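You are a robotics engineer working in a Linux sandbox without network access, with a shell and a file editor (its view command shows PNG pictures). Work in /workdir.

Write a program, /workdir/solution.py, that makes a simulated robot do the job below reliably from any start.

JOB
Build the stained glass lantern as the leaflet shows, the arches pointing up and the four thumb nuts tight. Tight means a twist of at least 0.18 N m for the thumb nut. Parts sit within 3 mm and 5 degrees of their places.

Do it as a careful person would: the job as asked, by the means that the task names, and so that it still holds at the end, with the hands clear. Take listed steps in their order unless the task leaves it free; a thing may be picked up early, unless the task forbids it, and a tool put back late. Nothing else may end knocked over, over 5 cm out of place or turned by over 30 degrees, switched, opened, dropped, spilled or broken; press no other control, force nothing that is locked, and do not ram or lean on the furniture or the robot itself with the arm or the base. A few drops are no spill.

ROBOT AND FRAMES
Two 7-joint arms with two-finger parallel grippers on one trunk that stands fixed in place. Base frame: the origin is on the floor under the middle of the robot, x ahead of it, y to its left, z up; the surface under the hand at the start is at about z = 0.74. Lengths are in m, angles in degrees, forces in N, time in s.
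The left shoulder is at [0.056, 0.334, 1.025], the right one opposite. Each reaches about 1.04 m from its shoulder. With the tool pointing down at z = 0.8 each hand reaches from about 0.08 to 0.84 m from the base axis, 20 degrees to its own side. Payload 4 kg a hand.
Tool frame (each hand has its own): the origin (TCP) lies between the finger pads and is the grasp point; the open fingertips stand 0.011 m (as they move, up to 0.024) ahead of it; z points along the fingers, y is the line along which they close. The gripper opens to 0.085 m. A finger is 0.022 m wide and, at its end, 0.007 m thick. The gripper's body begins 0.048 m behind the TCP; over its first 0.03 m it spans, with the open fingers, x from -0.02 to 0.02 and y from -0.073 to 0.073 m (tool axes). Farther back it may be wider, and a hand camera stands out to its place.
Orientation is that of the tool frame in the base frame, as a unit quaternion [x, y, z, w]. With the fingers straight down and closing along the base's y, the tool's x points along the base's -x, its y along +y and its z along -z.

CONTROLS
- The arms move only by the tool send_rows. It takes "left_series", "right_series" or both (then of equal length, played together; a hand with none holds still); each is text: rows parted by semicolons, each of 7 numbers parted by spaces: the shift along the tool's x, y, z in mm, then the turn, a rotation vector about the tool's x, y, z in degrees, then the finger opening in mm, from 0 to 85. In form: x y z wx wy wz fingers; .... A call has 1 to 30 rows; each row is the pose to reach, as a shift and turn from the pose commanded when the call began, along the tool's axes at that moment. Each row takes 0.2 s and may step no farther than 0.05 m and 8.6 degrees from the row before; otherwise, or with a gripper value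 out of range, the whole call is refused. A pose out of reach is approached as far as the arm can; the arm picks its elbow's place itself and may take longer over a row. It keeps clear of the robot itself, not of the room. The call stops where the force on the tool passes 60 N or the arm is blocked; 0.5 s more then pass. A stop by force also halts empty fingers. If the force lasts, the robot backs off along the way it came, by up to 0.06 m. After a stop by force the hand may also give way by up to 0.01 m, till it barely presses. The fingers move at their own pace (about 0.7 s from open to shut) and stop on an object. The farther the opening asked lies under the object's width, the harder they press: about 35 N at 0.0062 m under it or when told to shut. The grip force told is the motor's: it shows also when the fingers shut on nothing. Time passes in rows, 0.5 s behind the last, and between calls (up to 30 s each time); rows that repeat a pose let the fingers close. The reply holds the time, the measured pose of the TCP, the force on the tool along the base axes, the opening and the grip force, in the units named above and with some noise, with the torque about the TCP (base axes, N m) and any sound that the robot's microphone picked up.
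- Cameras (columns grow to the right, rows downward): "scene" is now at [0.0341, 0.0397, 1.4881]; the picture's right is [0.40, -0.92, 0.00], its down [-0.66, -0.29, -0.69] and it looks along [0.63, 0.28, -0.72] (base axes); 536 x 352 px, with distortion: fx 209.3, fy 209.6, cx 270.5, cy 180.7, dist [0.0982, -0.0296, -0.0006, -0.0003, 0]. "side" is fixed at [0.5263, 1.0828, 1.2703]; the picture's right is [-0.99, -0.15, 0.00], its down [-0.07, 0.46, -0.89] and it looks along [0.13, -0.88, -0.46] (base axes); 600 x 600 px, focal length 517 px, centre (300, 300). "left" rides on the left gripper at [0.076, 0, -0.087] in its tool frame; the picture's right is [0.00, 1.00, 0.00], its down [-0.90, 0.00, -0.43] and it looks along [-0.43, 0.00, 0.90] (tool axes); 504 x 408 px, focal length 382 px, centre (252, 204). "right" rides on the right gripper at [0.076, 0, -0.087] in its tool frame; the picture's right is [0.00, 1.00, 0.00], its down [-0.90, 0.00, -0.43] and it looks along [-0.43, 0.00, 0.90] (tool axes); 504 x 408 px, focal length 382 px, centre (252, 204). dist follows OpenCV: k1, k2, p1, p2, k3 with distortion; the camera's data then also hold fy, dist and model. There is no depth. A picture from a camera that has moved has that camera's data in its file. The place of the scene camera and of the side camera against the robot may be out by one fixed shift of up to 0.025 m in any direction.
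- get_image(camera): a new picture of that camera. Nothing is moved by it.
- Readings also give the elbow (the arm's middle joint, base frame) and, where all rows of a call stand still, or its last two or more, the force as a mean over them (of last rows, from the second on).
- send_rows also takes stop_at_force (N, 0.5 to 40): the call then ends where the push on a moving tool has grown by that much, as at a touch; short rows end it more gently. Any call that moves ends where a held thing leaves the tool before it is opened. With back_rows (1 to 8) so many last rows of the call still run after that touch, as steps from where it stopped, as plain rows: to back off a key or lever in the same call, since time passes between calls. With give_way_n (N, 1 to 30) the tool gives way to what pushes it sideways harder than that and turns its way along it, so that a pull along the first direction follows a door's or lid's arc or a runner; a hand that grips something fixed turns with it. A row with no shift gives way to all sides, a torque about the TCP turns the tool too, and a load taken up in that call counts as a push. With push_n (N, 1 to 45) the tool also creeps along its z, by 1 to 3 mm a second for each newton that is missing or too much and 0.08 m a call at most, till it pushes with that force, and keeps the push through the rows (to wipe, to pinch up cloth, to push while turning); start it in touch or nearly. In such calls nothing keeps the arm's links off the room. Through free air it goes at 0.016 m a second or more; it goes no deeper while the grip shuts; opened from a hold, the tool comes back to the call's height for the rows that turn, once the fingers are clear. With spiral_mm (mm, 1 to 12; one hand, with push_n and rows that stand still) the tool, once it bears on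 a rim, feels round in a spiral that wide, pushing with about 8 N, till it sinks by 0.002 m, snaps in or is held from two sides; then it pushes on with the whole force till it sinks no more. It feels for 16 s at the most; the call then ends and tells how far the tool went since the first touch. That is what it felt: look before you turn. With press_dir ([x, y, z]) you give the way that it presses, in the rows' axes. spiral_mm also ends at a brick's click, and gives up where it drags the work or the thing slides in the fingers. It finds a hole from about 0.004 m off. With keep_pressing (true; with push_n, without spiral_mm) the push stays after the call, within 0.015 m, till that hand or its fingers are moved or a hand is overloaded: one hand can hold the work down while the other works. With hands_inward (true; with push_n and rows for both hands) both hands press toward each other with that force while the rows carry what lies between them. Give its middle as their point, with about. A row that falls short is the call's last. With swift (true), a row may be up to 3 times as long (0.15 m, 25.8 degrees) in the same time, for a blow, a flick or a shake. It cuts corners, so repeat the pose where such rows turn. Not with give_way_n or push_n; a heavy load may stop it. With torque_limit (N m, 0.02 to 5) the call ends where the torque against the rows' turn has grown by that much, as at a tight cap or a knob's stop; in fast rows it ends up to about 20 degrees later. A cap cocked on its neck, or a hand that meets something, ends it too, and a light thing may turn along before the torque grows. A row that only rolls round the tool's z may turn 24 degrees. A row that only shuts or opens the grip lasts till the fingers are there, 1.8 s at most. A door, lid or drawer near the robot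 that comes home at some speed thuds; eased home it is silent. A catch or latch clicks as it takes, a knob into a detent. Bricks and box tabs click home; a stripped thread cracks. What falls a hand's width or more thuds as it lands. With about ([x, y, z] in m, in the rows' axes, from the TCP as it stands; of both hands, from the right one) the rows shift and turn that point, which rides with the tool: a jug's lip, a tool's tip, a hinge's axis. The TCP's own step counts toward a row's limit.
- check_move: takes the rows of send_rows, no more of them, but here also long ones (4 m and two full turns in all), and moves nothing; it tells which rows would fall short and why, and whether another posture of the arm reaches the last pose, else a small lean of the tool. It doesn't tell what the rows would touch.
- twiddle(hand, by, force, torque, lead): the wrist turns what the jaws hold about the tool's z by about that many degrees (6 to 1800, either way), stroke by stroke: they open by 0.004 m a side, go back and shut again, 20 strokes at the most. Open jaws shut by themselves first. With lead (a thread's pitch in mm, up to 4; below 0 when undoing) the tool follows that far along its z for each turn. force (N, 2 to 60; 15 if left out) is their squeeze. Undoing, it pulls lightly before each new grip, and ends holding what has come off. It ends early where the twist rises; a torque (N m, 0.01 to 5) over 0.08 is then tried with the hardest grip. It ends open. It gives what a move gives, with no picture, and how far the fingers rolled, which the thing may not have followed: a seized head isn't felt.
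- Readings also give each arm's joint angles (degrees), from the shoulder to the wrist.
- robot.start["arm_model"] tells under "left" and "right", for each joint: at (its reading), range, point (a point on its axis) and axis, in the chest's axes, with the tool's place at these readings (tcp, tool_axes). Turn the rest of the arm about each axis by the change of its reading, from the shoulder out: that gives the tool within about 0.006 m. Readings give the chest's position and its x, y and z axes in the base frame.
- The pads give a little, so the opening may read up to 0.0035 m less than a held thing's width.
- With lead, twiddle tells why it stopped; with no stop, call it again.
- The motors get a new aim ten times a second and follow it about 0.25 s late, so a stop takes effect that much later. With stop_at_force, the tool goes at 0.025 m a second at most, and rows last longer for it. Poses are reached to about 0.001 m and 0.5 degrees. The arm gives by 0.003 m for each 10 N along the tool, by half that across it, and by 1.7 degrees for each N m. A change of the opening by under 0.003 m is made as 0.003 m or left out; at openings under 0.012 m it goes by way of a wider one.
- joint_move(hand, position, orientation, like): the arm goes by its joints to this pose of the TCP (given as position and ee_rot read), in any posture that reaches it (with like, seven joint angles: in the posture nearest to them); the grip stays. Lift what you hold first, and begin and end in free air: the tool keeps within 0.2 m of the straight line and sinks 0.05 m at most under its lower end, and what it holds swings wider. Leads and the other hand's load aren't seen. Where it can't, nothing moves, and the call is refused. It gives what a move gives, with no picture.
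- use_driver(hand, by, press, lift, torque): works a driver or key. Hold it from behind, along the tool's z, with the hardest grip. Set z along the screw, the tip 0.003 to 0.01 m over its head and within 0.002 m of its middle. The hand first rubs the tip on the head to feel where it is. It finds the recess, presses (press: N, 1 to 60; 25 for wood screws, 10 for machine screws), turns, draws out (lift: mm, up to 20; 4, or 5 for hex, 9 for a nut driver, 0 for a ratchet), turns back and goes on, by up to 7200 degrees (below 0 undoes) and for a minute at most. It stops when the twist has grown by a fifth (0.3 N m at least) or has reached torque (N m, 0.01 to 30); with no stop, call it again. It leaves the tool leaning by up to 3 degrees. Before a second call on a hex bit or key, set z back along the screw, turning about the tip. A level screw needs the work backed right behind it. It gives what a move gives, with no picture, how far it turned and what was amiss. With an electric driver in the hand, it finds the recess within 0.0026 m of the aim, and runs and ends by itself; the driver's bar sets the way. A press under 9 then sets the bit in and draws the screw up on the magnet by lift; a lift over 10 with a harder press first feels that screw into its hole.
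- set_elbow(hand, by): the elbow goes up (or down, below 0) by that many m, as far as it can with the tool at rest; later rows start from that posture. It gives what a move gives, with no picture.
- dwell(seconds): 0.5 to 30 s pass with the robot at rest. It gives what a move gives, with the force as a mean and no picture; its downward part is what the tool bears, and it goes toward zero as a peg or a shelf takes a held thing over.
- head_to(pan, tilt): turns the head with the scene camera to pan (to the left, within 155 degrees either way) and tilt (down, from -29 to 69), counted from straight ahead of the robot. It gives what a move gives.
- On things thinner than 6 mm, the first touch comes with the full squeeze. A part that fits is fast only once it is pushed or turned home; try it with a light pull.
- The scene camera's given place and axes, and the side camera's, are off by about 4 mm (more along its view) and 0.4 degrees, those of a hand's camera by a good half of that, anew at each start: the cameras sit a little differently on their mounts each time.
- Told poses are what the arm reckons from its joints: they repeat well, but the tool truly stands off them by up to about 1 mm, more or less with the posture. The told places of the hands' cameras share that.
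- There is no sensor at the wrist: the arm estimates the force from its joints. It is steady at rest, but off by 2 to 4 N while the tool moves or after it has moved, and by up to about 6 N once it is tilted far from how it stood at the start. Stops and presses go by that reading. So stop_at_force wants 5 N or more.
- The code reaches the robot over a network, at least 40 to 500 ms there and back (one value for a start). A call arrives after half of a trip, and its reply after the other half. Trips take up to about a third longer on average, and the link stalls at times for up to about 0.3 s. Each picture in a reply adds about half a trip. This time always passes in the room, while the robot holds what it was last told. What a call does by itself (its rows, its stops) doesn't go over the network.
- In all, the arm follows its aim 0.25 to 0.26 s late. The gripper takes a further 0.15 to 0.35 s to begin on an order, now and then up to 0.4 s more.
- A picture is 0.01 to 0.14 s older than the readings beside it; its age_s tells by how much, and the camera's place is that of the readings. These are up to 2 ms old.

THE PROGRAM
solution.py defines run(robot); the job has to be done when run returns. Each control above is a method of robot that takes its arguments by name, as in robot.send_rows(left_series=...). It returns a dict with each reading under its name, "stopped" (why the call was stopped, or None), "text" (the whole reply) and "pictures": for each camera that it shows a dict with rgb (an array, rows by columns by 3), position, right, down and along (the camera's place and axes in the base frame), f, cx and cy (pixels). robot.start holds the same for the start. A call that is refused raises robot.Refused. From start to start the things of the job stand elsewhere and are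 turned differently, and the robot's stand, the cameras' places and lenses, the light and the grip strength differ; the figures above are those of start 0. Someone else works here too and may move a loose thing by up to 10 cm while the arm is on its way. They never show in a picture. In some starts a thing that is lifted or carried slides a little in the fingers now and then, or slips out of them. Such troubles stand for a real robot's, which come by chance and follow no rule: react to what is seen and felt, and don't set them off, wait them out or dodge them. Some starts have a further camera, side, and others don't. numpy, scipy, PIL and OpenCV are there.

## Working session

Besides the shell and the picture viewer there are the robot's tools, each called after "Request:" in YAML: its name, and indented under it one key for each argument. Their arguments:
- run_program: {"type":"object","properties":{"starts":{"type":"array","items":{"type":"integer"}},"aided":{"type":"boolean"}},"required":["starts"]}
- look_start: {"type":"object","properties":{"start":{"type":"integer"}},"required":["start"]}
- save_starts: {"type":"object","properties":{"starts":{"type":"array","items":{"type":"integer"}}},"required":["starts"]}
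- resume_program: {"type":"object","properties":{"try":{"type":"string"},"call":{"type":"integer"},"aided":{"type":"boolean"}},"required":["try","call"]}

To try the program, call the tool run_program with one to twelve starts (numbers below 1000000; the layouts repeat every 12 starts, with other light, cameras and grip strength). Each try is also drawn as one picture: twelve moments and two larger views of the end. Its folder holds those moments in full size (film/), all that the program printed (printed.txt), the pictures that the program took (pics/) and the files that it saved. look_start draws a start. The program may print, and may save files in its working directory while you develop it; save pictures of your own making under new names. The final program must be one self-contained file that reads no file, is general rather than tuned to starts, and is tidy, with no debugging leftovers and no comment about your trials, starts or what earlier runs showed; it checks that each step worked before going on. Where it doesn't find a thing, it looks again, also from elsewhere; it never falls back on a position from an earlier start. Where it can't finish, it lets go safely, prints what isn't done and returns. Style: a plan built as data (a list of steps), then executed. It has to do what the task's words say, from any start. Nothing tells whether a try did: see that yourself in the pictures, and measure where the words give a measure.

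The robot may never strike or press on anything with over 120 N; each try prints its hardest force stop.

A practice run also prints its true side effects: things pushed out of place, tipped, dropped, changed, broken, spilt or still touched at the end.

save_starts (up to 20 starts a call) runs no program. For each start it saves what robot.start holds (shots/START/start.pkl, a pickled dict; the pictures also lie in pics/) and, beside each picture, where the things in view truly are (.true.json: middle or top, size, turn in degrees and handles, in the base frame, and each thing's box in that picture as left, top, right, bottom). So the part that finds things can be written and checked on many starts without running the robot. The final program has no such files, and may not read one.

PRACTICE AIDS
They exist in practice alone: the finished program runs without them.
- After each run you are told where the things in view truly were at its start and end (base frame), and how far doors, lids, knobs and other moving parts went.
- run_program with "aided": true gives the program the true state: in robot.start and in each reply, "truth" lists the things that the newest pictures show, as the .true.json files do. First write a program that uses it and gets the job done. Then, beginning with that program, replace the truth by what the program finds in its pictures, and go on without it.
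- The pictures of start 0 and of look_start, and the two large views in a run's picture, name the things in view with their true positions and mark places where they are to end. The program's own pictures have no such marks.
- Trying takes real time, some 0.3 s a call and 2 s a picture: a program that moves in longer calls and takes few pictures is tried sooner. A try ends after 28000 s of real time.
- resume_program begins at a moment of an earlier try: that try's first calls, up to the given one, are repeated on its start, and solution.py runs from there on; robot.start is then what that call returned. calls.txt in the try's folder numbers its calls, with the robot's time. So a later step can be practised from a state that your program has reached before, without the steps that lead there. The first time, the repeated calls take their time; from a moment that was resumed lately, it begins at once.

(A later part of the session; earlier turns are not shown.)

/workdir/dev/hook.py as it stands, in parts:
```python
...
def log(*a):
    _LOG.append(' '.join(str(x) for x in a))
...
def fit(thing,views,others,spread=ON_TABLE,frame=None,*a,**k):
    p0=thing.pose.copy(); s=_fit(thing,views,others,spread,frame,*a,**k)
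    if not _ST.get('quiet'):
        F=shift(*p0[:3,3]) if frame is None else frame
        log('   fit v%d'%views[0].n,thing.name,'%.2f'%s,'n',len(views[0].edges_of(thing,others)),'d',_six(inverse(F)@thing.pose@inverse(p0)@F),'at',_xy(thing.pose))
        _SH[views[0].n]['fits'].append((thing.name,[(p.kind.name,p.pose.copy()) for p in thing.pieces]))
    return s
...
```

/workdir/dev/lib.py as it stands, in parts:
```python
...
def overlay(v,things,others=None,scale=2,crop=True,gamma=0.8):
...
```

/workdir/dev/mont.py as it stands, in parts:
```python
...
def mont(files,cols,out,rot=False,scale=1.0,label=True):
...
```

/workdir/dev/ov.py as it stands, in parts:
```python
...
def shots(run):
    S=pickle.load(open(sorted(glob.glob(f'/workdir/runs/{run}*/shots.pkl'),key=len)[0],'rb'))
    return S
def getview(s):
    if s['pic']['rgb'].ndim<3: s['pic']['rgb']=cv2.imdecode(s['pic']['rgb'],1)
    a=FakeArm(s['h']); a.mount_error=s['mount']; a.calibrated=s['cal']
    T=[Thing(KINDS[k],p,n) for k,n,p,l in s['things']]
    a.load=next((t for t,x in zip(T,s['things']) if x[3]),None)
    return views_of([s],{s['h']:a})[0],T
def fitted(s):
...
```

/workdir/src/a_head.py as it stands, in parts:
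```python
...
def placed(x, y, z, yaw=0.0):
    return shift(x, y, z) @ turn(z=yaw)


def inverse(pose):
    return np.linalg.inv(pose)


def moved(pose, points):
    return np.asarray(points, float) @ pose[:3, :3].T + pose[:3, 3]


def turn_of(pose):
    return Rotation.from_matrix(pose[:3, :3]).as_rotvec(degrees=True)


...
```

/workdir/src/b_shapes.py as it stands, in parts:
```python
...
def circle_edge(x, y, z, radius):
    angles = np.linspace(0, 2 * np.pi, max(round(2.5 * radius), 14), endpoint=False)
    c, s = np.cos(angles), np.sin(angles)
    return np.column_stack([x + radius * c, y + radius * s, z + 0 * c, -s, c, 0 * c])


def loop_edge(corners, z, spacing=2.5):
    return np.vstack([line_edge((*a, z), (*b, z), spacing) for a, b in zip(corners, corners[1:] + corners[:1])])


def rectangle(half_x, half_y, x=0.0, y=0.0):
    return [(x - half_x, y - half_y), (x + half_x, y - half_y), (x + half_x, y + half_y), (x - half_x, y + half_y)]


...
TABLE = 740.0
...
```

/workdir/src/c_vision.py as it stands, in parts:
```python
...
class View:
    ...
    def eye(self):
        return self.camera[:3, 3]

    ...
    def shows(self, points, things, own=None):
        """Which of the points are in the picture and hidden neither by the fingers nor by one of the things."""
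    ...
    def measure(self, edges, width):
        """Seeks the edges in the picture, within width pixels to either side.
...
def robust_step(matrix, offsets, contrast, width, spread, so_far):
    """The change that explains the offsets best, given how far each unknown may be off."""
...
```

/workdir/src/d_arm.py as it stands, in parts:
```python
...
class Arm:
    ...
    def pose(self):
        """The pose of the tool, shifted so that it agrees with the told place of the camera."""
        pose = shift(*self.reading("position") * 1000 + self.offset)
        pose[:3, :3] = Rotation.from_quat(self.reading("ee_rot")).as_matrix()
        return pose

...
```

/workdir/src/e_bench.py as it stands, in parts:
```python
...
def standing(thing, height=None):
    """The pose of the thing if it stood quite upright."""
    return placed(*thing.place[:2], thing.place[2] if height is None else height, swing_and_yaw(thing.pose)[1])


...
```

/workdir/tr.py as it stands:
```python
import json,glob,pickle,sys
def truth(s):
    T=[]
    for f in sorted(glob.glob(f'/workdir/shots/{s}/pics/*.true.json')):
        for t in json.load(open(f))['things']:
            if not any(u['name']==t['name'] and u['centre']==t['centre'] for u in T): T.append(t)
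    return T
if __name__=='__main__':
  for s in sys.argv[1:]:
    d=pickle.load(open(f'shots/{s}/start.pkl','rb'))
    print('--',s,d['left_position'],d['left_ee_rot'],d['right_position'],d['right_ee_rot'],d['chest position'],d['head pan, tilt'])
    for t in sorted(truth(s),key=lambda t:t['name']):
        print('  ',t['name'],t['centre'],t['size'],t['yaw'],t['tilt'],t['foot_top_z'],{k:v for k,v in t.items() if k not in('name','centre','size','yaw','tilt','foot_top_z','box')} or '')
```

View /workdir/v/a.png

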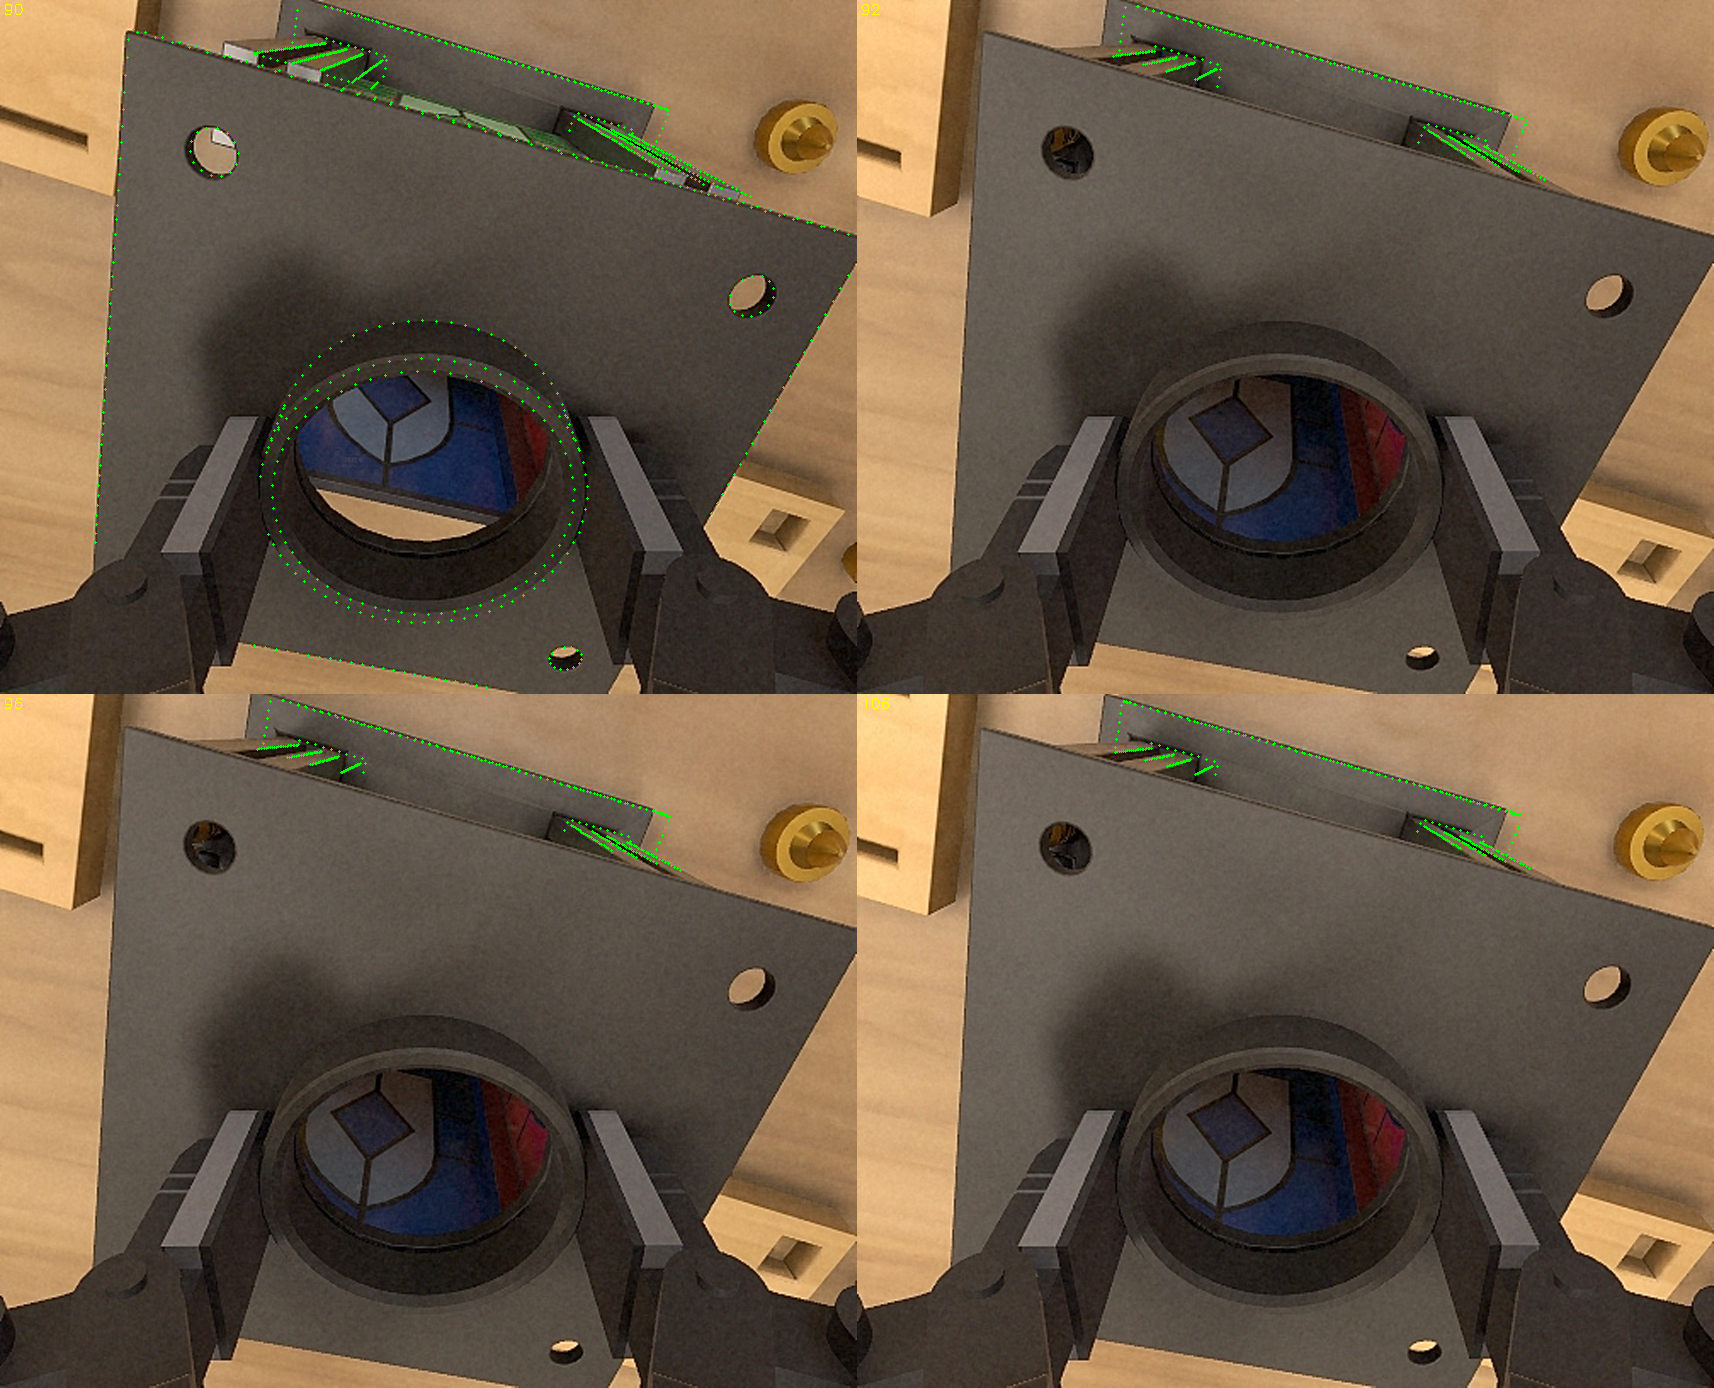

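View /workdir/v/b.png

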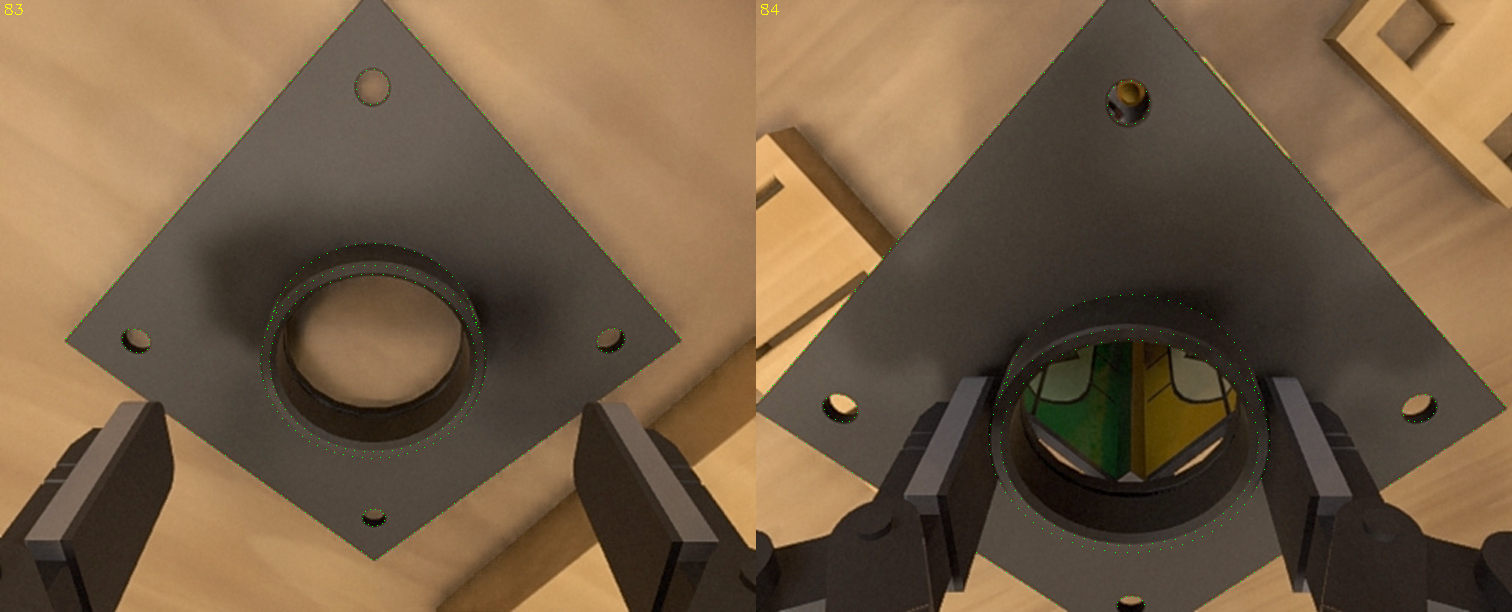

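```bash
cd /workdir && ls runs/013_start43 runs/013_start43/film; cat runs/013_start43/printed.txt | tail -12 | cut -c1-300; grep -n -B12 -A3 'left the tool' runs/013_start43/log.txt | grep -v '~~' | tail -18 | cut -c1-220; for n in 46 47; do echo == $n;  grep -n -B3 -A1 'left the tool' runs/013_start$n/log.txt | grep -v '~~' | cut -c1-260; done; python3 tr.py 0 | cut -c1-170
```

```text
runs/013_start43:
calls.txt
film
film.png
log.txt
pics
printed.txt
shots.pkl
solution.py
states.pkl

runs/013_start43/film:
00_0s.png
01_44s.png
02_73s.png
03_99s.png
04_131s.png
05_170s.png
06_205s.png
07_256s.png
08_318s.png
09_401s.png
10_503s.png
11_614s.png
Trouble: the left arm was stopped: stopped in row 5 (left hand): the held thing left the tool; the commanded pose is now the measured one
Trouble: the blue pane is not between the fingers
Trouble: the blue pane is not where it was
draw_rack(thing)
           ~~~~~~~~~~~~~~^^^^^^^
  File "solution.py", line 1334, in g
    try: r=f(s,*a,**k)
           ~^^^^^^^^^^
  File "solution.py", line 1118, in draw_rack
    handle = min(rack.riders, key=lambda rider: arm.distance(rider.place))
ValueError: min() iterable argument is empty

21-   seek ('base', np.True_, array([640.38, 177.68, 740.  ,   0.  ,  -0.  ,   6.  ]))
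--
193-   fit v83 post 0.61 n 85 d [ 0.04  0.12 -0.02  0.01  0.    0.9 ] at [590.08 216.73 752.86   0.    -0.01 -83.24]
194-   fit v84 base 0.83 n 1496 d [-0.25  0.26 -0.2   0.    0.   -0.01] at [640.15 175.95 739.8    0.     0.   -84.14]
195-   fit v84 post 0.83 n 255 d [ 0.09 -0.4  -0.11 -0.01  0.02 -0.06] at [598.68 125.4  752.69   0.02   0.01 -84.21]
196-   fit v84 post 0.60 n 78 d [0.   0.14 0.   0.01 0.   0.79] at [589.86 217.04 752.8    0.    -0.01 -83.35]
197-   fit v85 base 0.86 n 1502 d [-0.04 -0.18 -0.36  0.    0.    0.03] at [640.12 175.78 739.64   0.     0.   -84.11]
198-   fit v85 post 0.82 n 262 d [ 0.03 -0.44 -0.11 -0.    0.02 -0.03] at [598.64 125.26 752.53   0.02   0.   -84.14]
199-   fit v85 post 0.71 n 70 d [ 0.05  0.13 -0.03  0.    0.    0.88] at [589.79 216.78 752.61   0.    -0.   -83.24]
200-   fit v86 base 0.84 n 1506 d [ 0.32 -0.03 -0.52  0.    0.    0.01] at [640.44 175.75 739.48   0.     0.   -84.1 ]
201-   fit v86 post 0.84 n 258 d [ 0.03 -0.38 -0.13  0.02  0.02 -0.46] at [599.06 125.24 752.34   0.02  -0.01 -84.57]
202-   fit v86 post 0.65 n 77 d [ 0.03  0.12 -0.01  0.   -0.    0.8 ] at [590.08 216.76 752.46   0.    -0.   -83.3 ]
203-   align (array([-0.03,  0.33, -0.35, -0.26,  0.17, -0.46]), 'spare 125', array([ 0.7, -1.3, -1.1]))
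204-   lower ('11.0 went 11.60', 'F', array([ 1.2, -1.9, -1. ]), '')
205:   >> send_rows stopped in row 8 (left hand): the held thing left the tool; the commanded pose is now the measured one | t 553.8 call 268 [(array([594., 172., 937.]), 0.0), (array([ 400., -520., 1100.]), 85.2)]
207-!! TROUBLE in lower : the blue pane is not between the fingers | call 268
208-* recover | call 268 t 553.8
209-* find_again blue pane | call 271 t 558.6
== 46
237-   fit v100 thumb nut 0.83 n 90 d [-1.36  0.74 -0.    0.    0.    0.  ] at [693.03  28.11 740.     0.     0.     0.  ]
238-   fit v101 thumb nut 0.80 n 97 d [ 0.57 -0.   -0.29 -0.    0.    0.  ] at [693.61  28.11 739.71   0.     0.     0.  ]
239-   take ('left', 'tilt 0 roll -4 spare 29 gap 25.5', array([ 1.1, -0.4,  1.3]), array([ 22.3,  72.1, -12.5,  33.5,  12.1,  75.1,   0.6]))
240:   >> send_rows stopped in row 5 (left hand): the held thing left the tool; the commanded pose is now the measured one | t 634.2 call 301 [(array([679.,  29., 898.]), 0.0), (array([ 400., -519., 1101.]), 85.2)]
242:!! TROUBLE in mount : the left arm was stopped: stopped in row 5 (left hand): the held thing left the tool; the commanded pose is now the measured one | call 301
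243-* recover | call 301 t 634.2
== 47
270-   fit v116 thumb nut 0.82 n 90 d [-1.96  2.79 -0.5  -0.    0.   -0.  ] at [ 741.85 -148.83  739.5    -0.      0.     -0.  ]
271-   fit v117 thumb nut 0.77 n 98 d [-0.29 -0.2  -0.57 -0.    0.   -0.  ] at [ 741.55 -149.03  739.43   -0.      0.     -0.  ]
272-   take ('right', 'tilt 0 roll -0 spare 27 gap 26.0', array([-0.7,  0.2,  1.3]), array([16.1, 71.9,  5.4, 32.8, -5.4, 75.4,  1.9]))
273:   >> send_rows stopped in row 9 (right hand): the held thing left the tool; the commanded pose is now the measured one | t 731.1 call 349 [(array([ 400.,  520., 1100.]), 85.1), (array([ 541., -147.,  895.]), 0.0)]
275:!! TROUBLE in carry_to : the right arm was stopped: stopped in row 9 (right hand): the held thing left the tool; the commanded pose is now the measured one | call 349
276-* recover | call 349 t 731.1
-- 0 [0.4597, 0.2892, 1.0503] [0.0, 1.0, 0.0, 0.001] [0.4434, -0.1226, 1.0888] [0.0, 1.0, -0.001, 0.001] [-0.0, -0.0001, 1.0247] [23.8, 46.2]
   blue pane [0.739, 0.372, 0.798] [0.079, 0.004, 0.104] -89.0 0 [0.746, 0.85] 
   candle [0.838, 0.111, 0.765] [0.038, 0.038, 0.05] -135.0 0 [0.74, 0.79] 
   corner post [0.44, 0.192, 0.801] [0.02, 0.02, 0.11] -74.0 0 [0.746, 0.856] 
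   corner post [0.458, 0.128, 0.801] [0.02, 0.02, 0.11] -74.0 0 [0.746, 0.856] 
   corner post [0.504, 0.21, 0.801] [0.02, 0.02, 0.11] -74.0 0 [0.746, 0.856] 
   corner post [0.522, 0.146, 0.801] [0.02, 0.02, 0.11] -74.0 0 [0.746, 0.856] 
   crown plate [0.516, 0.487, 0.749] [0.12, 0.12, 0.018] 42.0 0 [0.74, 0.758] 
   green pane [0.791, 0.372, 0.798] [0.079, 0.004, 0.104] -89.0 0 [0.746, 0.85] 
   lantern base [0.647, 0.197, 0.807] [0.134, 0.135, 0.135] -2.0 0 [0.74, 0.875] 
   lantern roof [0.43, -0.003, 0.775] [0.072, 0.072, 0.071] 76.0 0 [0.74, 0.811] 
   red pane [0.635, 0.37, 0.798] [0.079, 0.004, 0.104] -89.0 0 [0.746, 0.85] 
   thumb nut [0.617, -0.135, 0.754] [0.026, 0.026, 0.029] -166.0 0 [0.74, 0.769] 
   thumb nut [0.692, -0.001, 0.754] [0.026, 0.026, 0.029] -74.0 0 [0.74, 0.769] 
   thumb nut [0.565, -0.113, 0.754] [0.026, 0.026, 0.029] 105.0 0 [0.74, 0.769] 
   thumb nut [0.567, -0.192, 0.754] [0.026, 0.026, 0.029] -144.0 0 [0.74, 0.769] 
   yellow pane [0.687, 0.371, 0.798] [0.079, 0.004, 0.104] -89.0 0 [0.746, 0.85] 
```

```bash
cd /workdir && sed -n 183,192p runs/013_start43/log.txt | cut -c1-200; sed -n 206,222p runs/013_start43/log.txt | cut -c1-200; python3 dev/ov.py 013_start43 82 86 87 88 89 -c 3 -s 1.1 -n
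```

```text
   fit v80 pane rack 0.94 n 500 d [-0.03  0.05 -0.8  -0.   -0.    0.01] at [657.4  332.31 738.97  -0.     0.   100.  ]
   fit v80 blue pane 0.89 n 175 d [-0.21 -0.39 -0.06 -0.2   0.1   0.11] at [683.16 336.09 745.67  -0.33  -0.04 100.  ]
   take ('left', 'tilt 0 roll -80 spare 99 gap 4.0', array([ 2. , -0.7, -0.5]), array([ -6.1,  52.9, -12.3,  60.1,  10.5,  68. ,  74.4]))
   fit v81 blue pane 0.21 n 203 d [ 0.6  -0.14  0.69 -0.03 -0.1  -0.04] at [534.41 165.12 887.74   0.12   0.27  95.88]
   fit v81 base 0.86 n 1877 d [-0.26 -0.01 -0.33  0.    0.    0.12] at [640.45 175.88 739.31   0.     0.   -84.06]
   fit v82 base 0.81 n 1509 d [-0.25  0.11 -0.31  0.   -0.   -0.11] at [640.2  176.   739.69   0.    -0.   -84.17]
   fit v82 post 0.77 n 259 d [ 0.12 -0.35 -0.11  0.01  0.02  0.14] at [598.79 125.44 752.58   0.02  -0.01 -84.03]
   fit v82 post 0.63 n 87 d [ 0.    0.11 -0.   -0.   -0.    0.68] at [589.87 217.1  752.69  -0.     0.   -83.49]
   fit v83 base 0.83 n 1512 d [ 0.2  -0.3  -0.12  0.    0.    0.04] at [640.41 175.69 739.88   0.     0.   -84.13]
   fit v83 post 0.81 n 260 d [ 0.17 -0.36 -0.13  0.01  0.02 -0.19] at [599.02 125.06 752.75   0.02  -0.   -84.32]
   ~~ {'stopped in row 8 (left hand)': 'the held thing left the tool; the commanded pose is now the measured one'} call 268
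!! TROUBLE in lower : the blue pane is not between the fingers | call 268
* recover | call 268 t 553.8
* find_again blue pane | call 271 t 558.6
   seek ('blue pane', np.True_, array([607.76, 268.25, 740.  ,   0.  ,   0.  , -81.13]))
* mount blue pane | call 277 t 571.7
   fit v90 blue pane 0.24 n 155 d [-8.96 -3.02  0.    0.   -0.    1.39] at [598.8  265.24 740.     0.    -0.   -79.74]
!! TROUBLE in take : the blue pane is not where it was | call 279
* recover | call 279 t 579.4
* find_again blue pane | call 281 t 583.2
   seek ('blue pane', False, array([607.76, 268.25, 740.  ,  -0.  ,   0.  , -81.13]))
* survey | call 287 t 595.5
   seek ('blue pane', np.True_, array([926.05, 233.76, 740.  ,  -0.  ,  -0.  ,  87.83]))
* mount blue pane | call 305 t 613.1
* draw_rack blue pane | call 305 t 613.1
  File "solution.py", line 1292, in run
    if not attempt(builder, *step):
```

View /workdir/v/m.png

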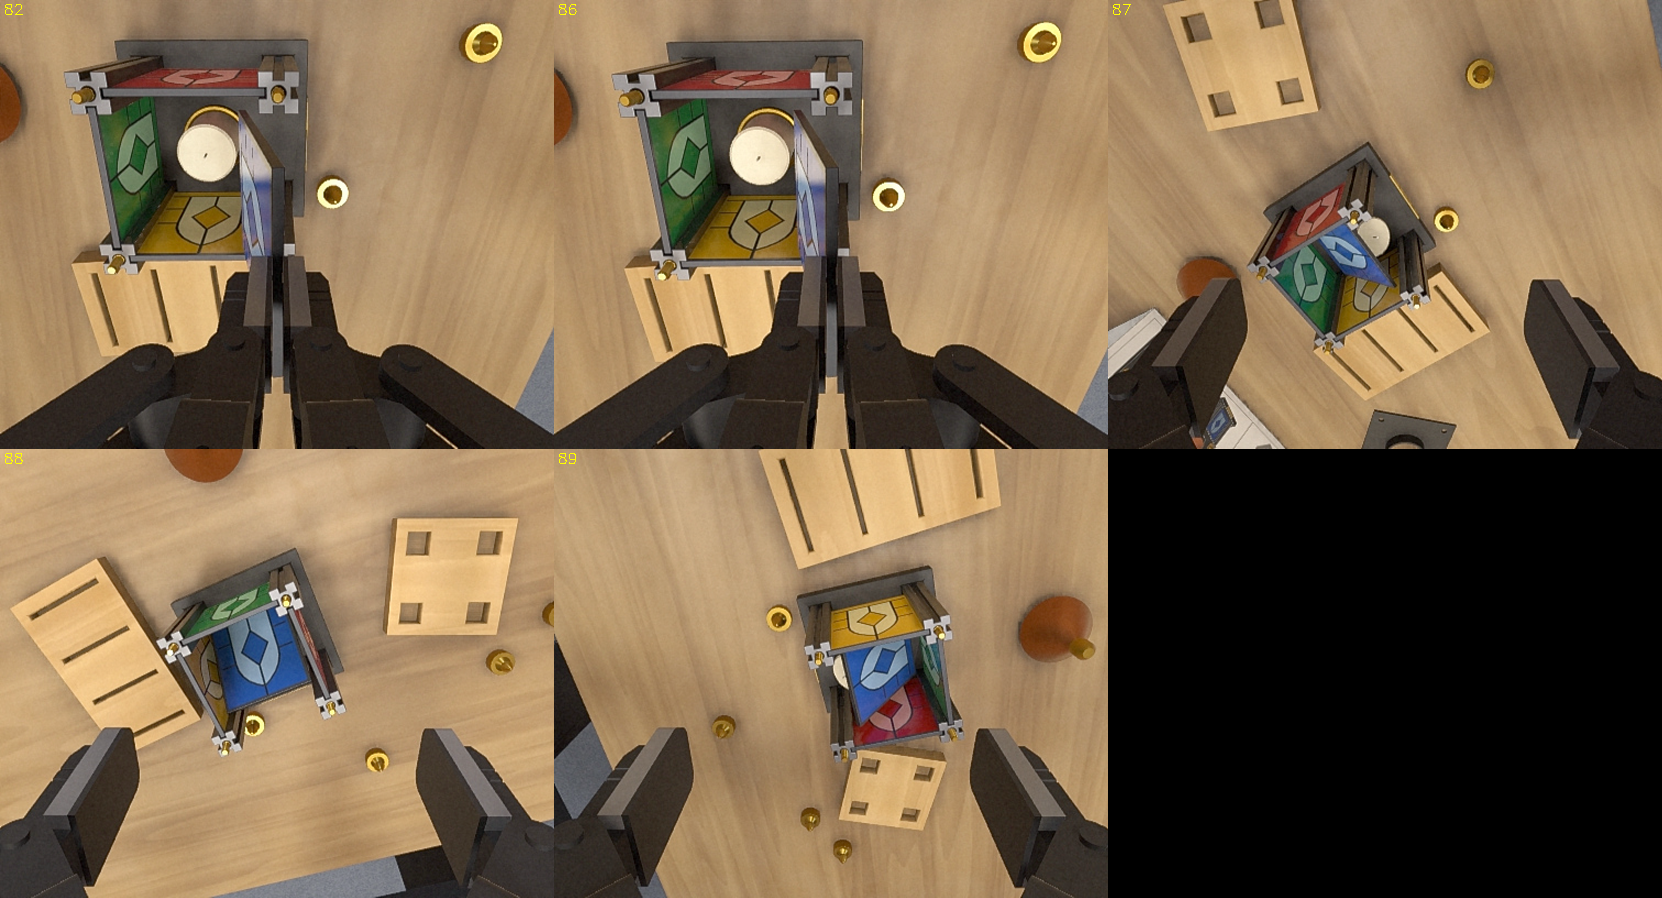

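```bash
cd /workdir && python3 dev/ov.py 013_start43 80 81 74 -c 3 -s 1.2 -n; python3 - <<'E'
import re,glob
for f in sorted(glob.glob('/workdir/runs/01[23]*/log.txt')):
    L=open(f).read().split('\n'); out=[]
    for i,l in enumerate(L):
        if l.startswith('   take') and i+1<len(L):
            for m in L[i+1:i+2]:
                g=re.match(r'   fit v(\d+) (\D+) (\d\.\d+) n (\d+) d \[(.*?)\]',m)
                if g:
                    d=[float(x) for x in g[5].split()]
                    flag=float(g[3])<0.7 or max(map(abs,d[:3]))>2 or max(map(abs,d[3:]))>1.2
                    out.append(f"{g[2][:3]}{g[3][1:]}"+(f"[v{g[1]} {d}]" if flag else ''))
    print(f.split('/')[-2],' '.join(out))
E
```

```text
012_start10 can.70 pos.83 pos.85 pos.92 pos.52[v55 [-2.22, 0.17, -1.12, -0.3, 1.17, 0.02]] gre.87 yel.81 red.86 blu.89 cro.76 thu.80 thu.78 thu.83 thu.88 thu.88 thu.89
013_start36 can.77 can.74 pos.86 pos.87 pos.86 pos.90 pan.83 gre.92 yel.85 red.91 blu.93 cro.17[v91 [0.39, -0.16, -0.19, 0.02, 0.93, 0.14]] thu.87 thu.82 thu.68[v141 [0.29, 0.19, 0.09, -0.01, 0.23, -0.0]] thu.88 thu.71 thu.86 roo.26[v163 [-0.78, 0.41, -0.69, -0.07, 0.92, 0.0]]
013_start37 can.62[v26 [-0.21, -0.21, 1.49, 0.01, -0.39, -0.01]] can.71 pos.87 pos.87 pos.90 pos.90 gre.95 yel.82 red.91 blu.98 cro.66[v93 [0.2, -0.16, -1.53, 0.03, -0.21, -0.44]] thu.85 thu.86 thu.69[v125 [0.29, -0.24, 0.89, 0.04, -0.0, 0.01]] thu.90 thu.83 thu.81 roo.68[v145 [1.05, 0.13, -1.44, -0.15, -0.05, -0.0]]
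013_start38 can.73[v22 [-0.34, 0.79, 2.97, -0.07, -0.31, -0.01]] can.65[v25 [0.42, 0.02, 0.29, 0.05, -0.52, 0.0]] pos.82 pos.87 pos.82 pos.87 gre.89 yel.89 red.88 blu.89 cro.75
013_start39 can.55[v22 [0.5, -1.06, 0.43, 0.05, -0.07, -0.02]] can.67[v25 [-0.09, -0.23, 0.86, 0.05, -0.11, 0.0]] pos.82 pos.90 pos.87 pos.86 gre.92 yel.90 red.94 blu.93 cro.82
013_start40 can.74 pos.91 pos.82 pos.84 pos.82 gre.90 yel.86 red.85 blu.76 cro.81
013_start41 bas.24[v14 [-0.4, -0.47, 2.32, 0.03, 2.12, 0.01]]
013_start42 
013_start43 can.74 can.72 pos.87 pos.89 pos.87 pos.86 gre.93[v63 [-1.14, -0.1, 2.29, 0.09, -0.19, 0.2]] yel.93 red.94 blu.21[v81 [0.6, -0.14, 0.69, -0.03, -0.1, -0.04]]
013_start44 
013_start45 can.68[v27 [0.3, -0.99, -0.01, 0.07, -0.44, 0.0]] pos.89 pos.89 pos.89 pos.85 gre.95 yel.96 red.95 blu.94 cro.71
013_start46 can.73 pos.77 pos.81[v41 [0.05, -0.2, 3.16, 0.05, 0.01, 0.0]] pos.86 pos.84 gre.89 yel.91 red.87 blu.86 cro.68[v94 [1.48, -0.11, -0.5, 0.1, -0.26, -0.06]]
013_start47 can.46[v22 [0.78, 0.0, 0.72, 0.07, -0.83, 0.0]] pos.81 pos.82 pos.71[v44 [-0.33, 0.09, 3.37, 0.04, -0.51, -0.01]] pos.77 gre.87 yel.90 red.90 blu.81 cro.69[v89 [0.74, 0.19, -0.75, 0.13, -0.09, 0.18]] thu.65[v97 [0.6, -0.04, 0.81, 0.01, -0.17, 0.0]] thu.76 thu.80 thu.82 thu.66[v132 [0.39, 0.02, 1.06, 0.0, 0.02, 0.0]]
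```

View /workdir/v/m.png

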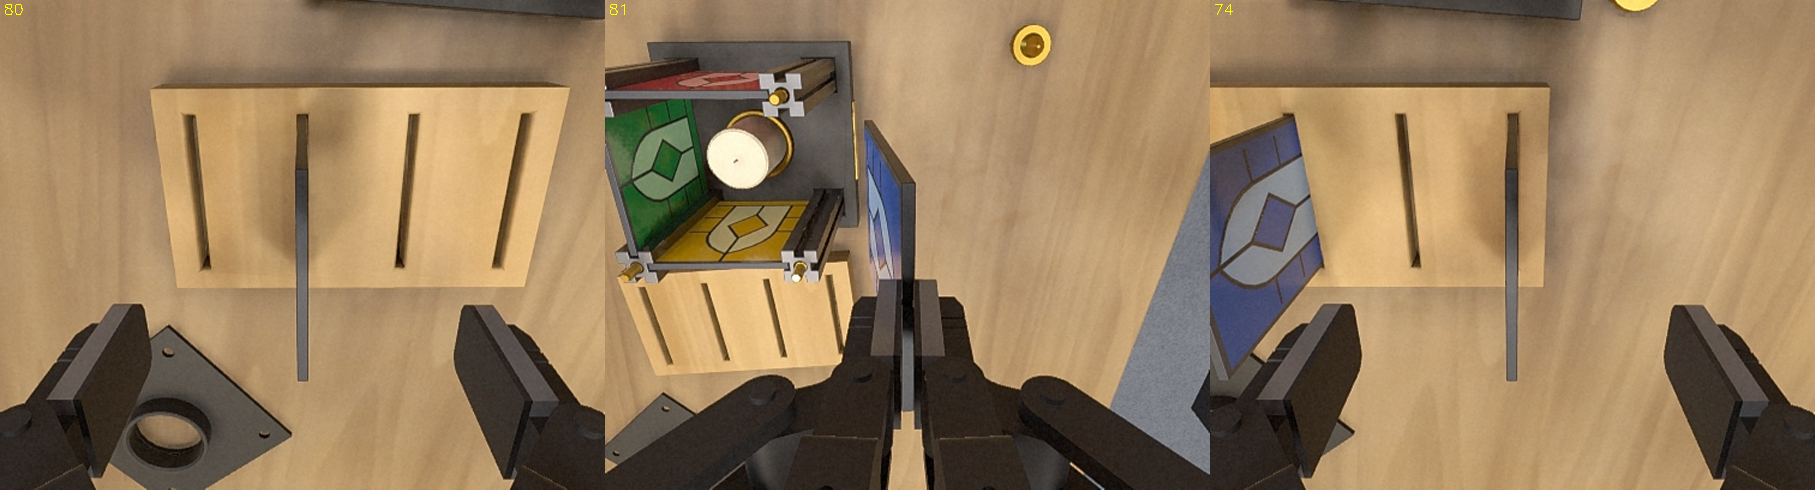

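```bash
cd /workdir && python3 dev/ov.py 013_start36 91 163 -c 2 -s 1.3; cp v/m.png v/a.png; python3 dev/ov.py 012_start10 55 -c 1 -s 1.3;  python3 -c "
import cv2,numpy as np
a=cv2.imread('v/a.png');b=cv2.imread('v/m.png');cv2.imwrite('v/m.png',np.hstack([a,b]))"
python3 - <<'E'
exec(open('/workdir/dev/ov.py').read().split("if __name__")[0])
for run,ii in (('013_start43',(75,80,81,82,86)),('013_start36',(90,91,92,162,163,164)),('012_start10',(54,55))):
    S=shots(run)
    for i in ii:
        s=S[i];h=s['h'];r=s['r'];print(run,i,r['time'],r[h+'_finger_gap'],r[h+'_gripper_force'],r[h+'_position'],r[h+'_force'],r[h+'_wrist_torque'])
E
sed -n 255,263p runs/013_start43/calls.txt | cut -c1-200
```

```text
013_start43 75 493.1 0.004 32.2 [0.6506, 0.0706, 0.9971] [1.6, -0.3, -1.6] [0.15, 0.3, 0.16]
013_start43 80 524.3 0.0852 0.0 [0.6821, 0.3365, 0.8859] [1.0, -0.1, -0.4] [-0.1, 0.25, 0.17]
013_start43 81 535.1 0.004 32.6 [0.5337, 0.1654, 0.9969] [0.4, -0.8, -0.4] [-0.07, 0.12, 0.06]
013_start43 82 539.4 0.004 31.9 [0.5932, 0.1711, 0.9808] [0.8, -1.4, -1.7] [0.33, 0.26, 0.15]
013_start43 86 548.2 0.004 31.4 [0.5924, 0.1719, 0.9745] [0.7, -1.3, -1.1] [0.3, 0.26, 0.08]
013_start36 90 618.4 0.0853 0.1 [0.5156, 0.4875, 0.7965] [2.3, 0.1, 2.1] [-0.04, 0.34, -0.06]
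013_start36 91 630.8 0.056 38.9 [0.6475, 0.1972, 0.9204] [1.3, 0.9, -2.3] [-0.3, 0.15, -0.09]
013_start36 92 633.6 0.056 38.7 [0.6475, 0.1974, 0.9076] [1.3, -0.2, -2.6] [-0.01, 0.2, -0.14]
013_start36 162 1046.9 0.0853 0.0 [0.4305, -0.003, 0.8466] [1.9, 0.6, 1.4] [-0.15, 0.19, 0.03]
013_start36 163 1059.2 0.0176 40.6 [0.6475, 0.1971, 0.978] [0.3, 0.3, 0.0] [-0.2, -0.1, -0.16]
013_start36 164 1062.2 0.0176 40.5 [0.6481, 0.1971, 0.9638] [1.8, -0.2, -0.5] [-0.1, 0.28, -0.02]
012_start10 54 291.1 0.0853 0.1 [0.5533, -0.1509, 0.8877] [-1.1, 2.9, 0.8] [-0.39, -0.23, 0.26]
012_start10 55 301.0 0.0199 44.8 [0.4449, -0.0331, 1.0057] [1.4, 1.7, -2.7] [-0.26, -0.09, 0.0]
255 535.3 s get_image
256 537.5 s send_rows
257 539.4 s send_rows
258 539.6 s get_image
259 541.6 s send_rows
260 541.9 s get_image
261 543.9 s send_rows
262 544.1 s get_image
263 546.0 s send_rows
```

View /workdir/v/m.png

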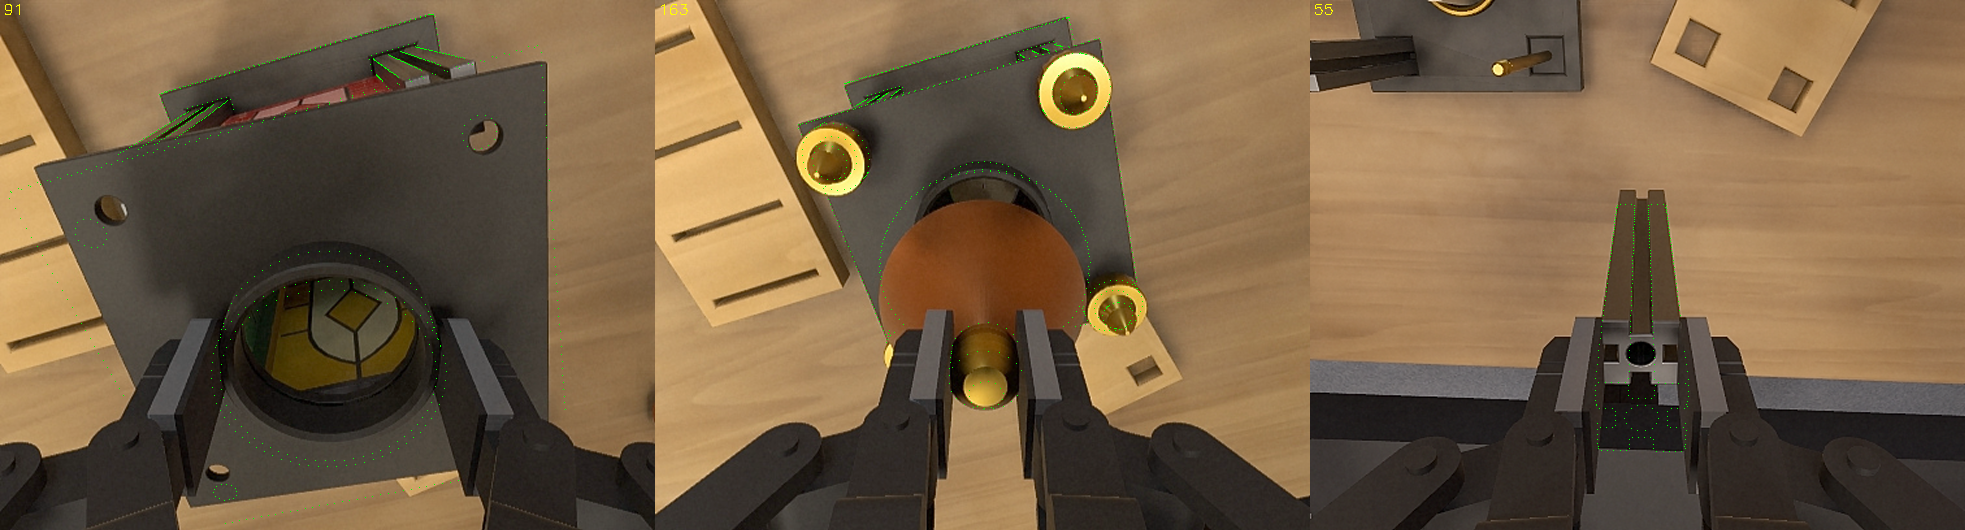

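```bash
cd /workdir && cat > dev/t_slide.py <<'E'
exec(open('/workdir/dev/ov.py').read().split("if __name__")[0])
ims=[]
for run,i in (('013_start43',81),('013_start36',91),('013_start36',163),('012_start10',55),('013_start46',41),('013_start47',44)):
    S=shots(run); v,T=getview(S[i]); t=v.load; p0=t.pose.copy(); R=[]; t0=time.time()
    for z,rx,ry in itertools.product((0,6,12,18),(-8,0,8),(-8,0,8)):
        t.pose=p0
        s=fit(t,[v],T,(4,1,8,6,6,4),v.tool,(16,10,6,3,2,1.5),(0,0,z,rx,ry,0))
        d=inverse(v.tool)@t.pose@inverse(p0)@v.tool
        R.append((s,np.r_[d[:3,3],turn_of(d)],(z,rx,ry),t.pose))
    R.sort(key=lambda r:-r[0]); print(run,i,t.name,'%.1fs'%(time.time()-t0),'hits',sum(r[0]>R[0][0]-0.08 for r in R))
    for r in R[:3]: print('   %.2f'%r[0],r[1],r[2])
    t.pose=R[0][3]; ims.append(overlay(v,[t],T,1.1,False))
mont(ims,3,'/workdir/v/m.png')
E
python3 dev/t_slide.py
```

```text
013_start43 81 blue pane 1.4s hits 5
   0.92 [-0.14  0.87 18.13 10.5  -1.15  0.19] (6, 8, 8)
   0.87 [-0.69  0.8  19.45  9.88 -2.21  0.34] (18, 8, -8)
   0.86 [-0.68  0.8  19.42  9.89 -2.2   0.34] (12, 8, 0)
013_start36 91 crown plate 2.3s hits 11
   0.81 [ 0.56  0.22  6.53 -0.01 -0.14  3.84] (6, 0, -8)
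   0.81 [ 0.55  0.22  6.53 -0.01 -0.14  3.84] (12, 0, -8)
   0.81 [ 0.55  0.23  6.52  0.   -0.13  3.87] (6, -8, -8)
013_start36 163 roof 1.3s hits 6
   0.78 [  3.72   0.56  -1.93   0.67 -12.24   0.02] (0, 0, -8)
   0.78 [  3.74   0.58  -1.97   0.69 -12.26   0.02] (6, -8, -8)
   0.77 [  3.77   0.58  -1.97   0.7  -12.28   0.02] (0, -8, -8)
012_start10 55 post 2.2s hits 5
   0.88 [-0.63  0.1  20.88 -0.54  0.08  0.02] (18, -8, 8)
   0.87 [-0.72  0.13 21.   -0.54  0.11 -0.1 ] (18, 0, -8)
   0.87 [-0.71  0.13 21.   -0.54  0.11 -0.11] (18, 0, 0)
013_start46 41 post 2.2s hits 4
   0.85 [-0.48 -0.23  3.78  0.08  0.2   0.22] (6, 0, -8)
   0.84 [-0.49 -0.23  3.79  0.08  0.21  0.22] (0, 0, -8)
   0.84 [-0.48 -0.23  3.78  0.08  0.2   0.21] (0, 0, 0)
013_start47 44 post 2.2s hits 10
   0.72 [-0.92  0.1   4.08  0.07 -0.36 -0.11] (0, 0, -8)
   0.72 [-0.92  0.1   4.08  0.07 -0.36 -0.12] (0, 0, 0)
   0.72 [-0.93  0.1   4.09  0.07 -0.36 -0.12] (0, 0, 8)
```

```bash
cd /workdir && cat > dev/t_crown.py <<'E'
exec(open('/workdir/dev/ov.py').read().split("if __name__")[0])
import re
from scipy.optimize import least_squares
def shape(p):
    w,t,hp,hr,ro,ct,ri=p
    return {'rim':loop_edge(rectangle(w,w),t,4),'holes':np.vstack([circle_edge(x,y,t,3.7)*0+np.hstack([(circle_edge(0,0,t,3.7)[:,:3])*(hr/3.7,hr/3.7,1)+(x,y,0),circle_edge(0,0,t,3.7)[:,3:]]) for x,y in rectangle(hp,hp)]),
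      'outer':circle_edge(0,0,ct,28)*(ro/28,ro/28,1,1,1,1),'inner':circle_edge(0,0,ct,25.8)*(ri/25.8,ri/25.8,1,1,1,1)}
def rim(w,t): return np.vstack([np.hstack([e[:,:3]*(w/60,w/60,1),e[:,3:]]) for e in [loop_edge(rectangle(60,60),t,4)]])
for n in (36,37,38,39,40,45,46,47):
    L=open(f'runs/013_start{n}/log.txt').read(); ii=[int(x) for x in re.findall(r'fit v(\d+) crown plate',L)][:2]
    S=shots(f'013_start{n}'); V=[fitted(S[i]) for i in ii]; c=V[1][2][0]; P=standing(c,TABLE)
    def edges(p):
        s=shape(p[:7]); s['rim']=rim(p[0],p[1]); e=np.vstack(list(s.values())); Q=P@placed(p[7],p[8],0,p[9])
        return np.hstack([moved(Q,e[:,:3]),e[:,3:]@Q[:3,:3].T])
    p=np.array([60,4.5,46,3.7,28,18,25.8,0,0,0.])
    for width in (5,3,2,1.5,1.5):
        A=[];b=[];c_=[]
        for v,T,_ in V:
            e=edges(p); ok=v.shows(e[:,:3],[],None); o,cn,g=v.measure(e[ok],width)
            J=np.stack([((edges(p+1e-3*np.eye(10)[k])[ok,:3]-e[ok,:3])*1e3*g).sum(1) for k in range(10)],1)
            A.append(J);b.append(o);c_.append(cn)
        p+=robust_step(np.vstack(A),np.hstack(b),np.hstack(c_),width,np.ones(10)*5,np.zeros(10))
    print(n,p)
E
python3 dev/t_crown.py; python3 dev/ov.py 013_start45 89 -s 3.2 -n --crop 90 30 420 380
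```

```text
36 [60.03  3.72 46.14  3.82 27.79 18.26 25.87  0.05  0.04  0.  ]
37 [60.21  3.81 46.32  3.86 28.05 17.76 26.13 -0.53 -0.12  0.02]
38 [60.02  4.13 46.14  3.75 27.87 15.68 25.09 -0.13  0.07 -0.  ]
39 [59.92  4.27 46.03  3.67 27.75 15.84 25.1  -0.07 -0.03 -0.  ]
40 [59.98  4.65 46.02  3.71 28.03 19.07 25.89  0.01  0.07  0.01]
45 [60.02  5.01 46.12  3.88 27.85 16.78 25.05 -0.05 -0.02 -0.  ]
46 [60.6   2.46 46.62  3.84 28.22 16.67 26.23 -0.91  0.45 -0.08]
47 [60.09  4.1  46.25  3.59 27.75 15.44 25.31 -0.17  0.18 -0.  ]
```

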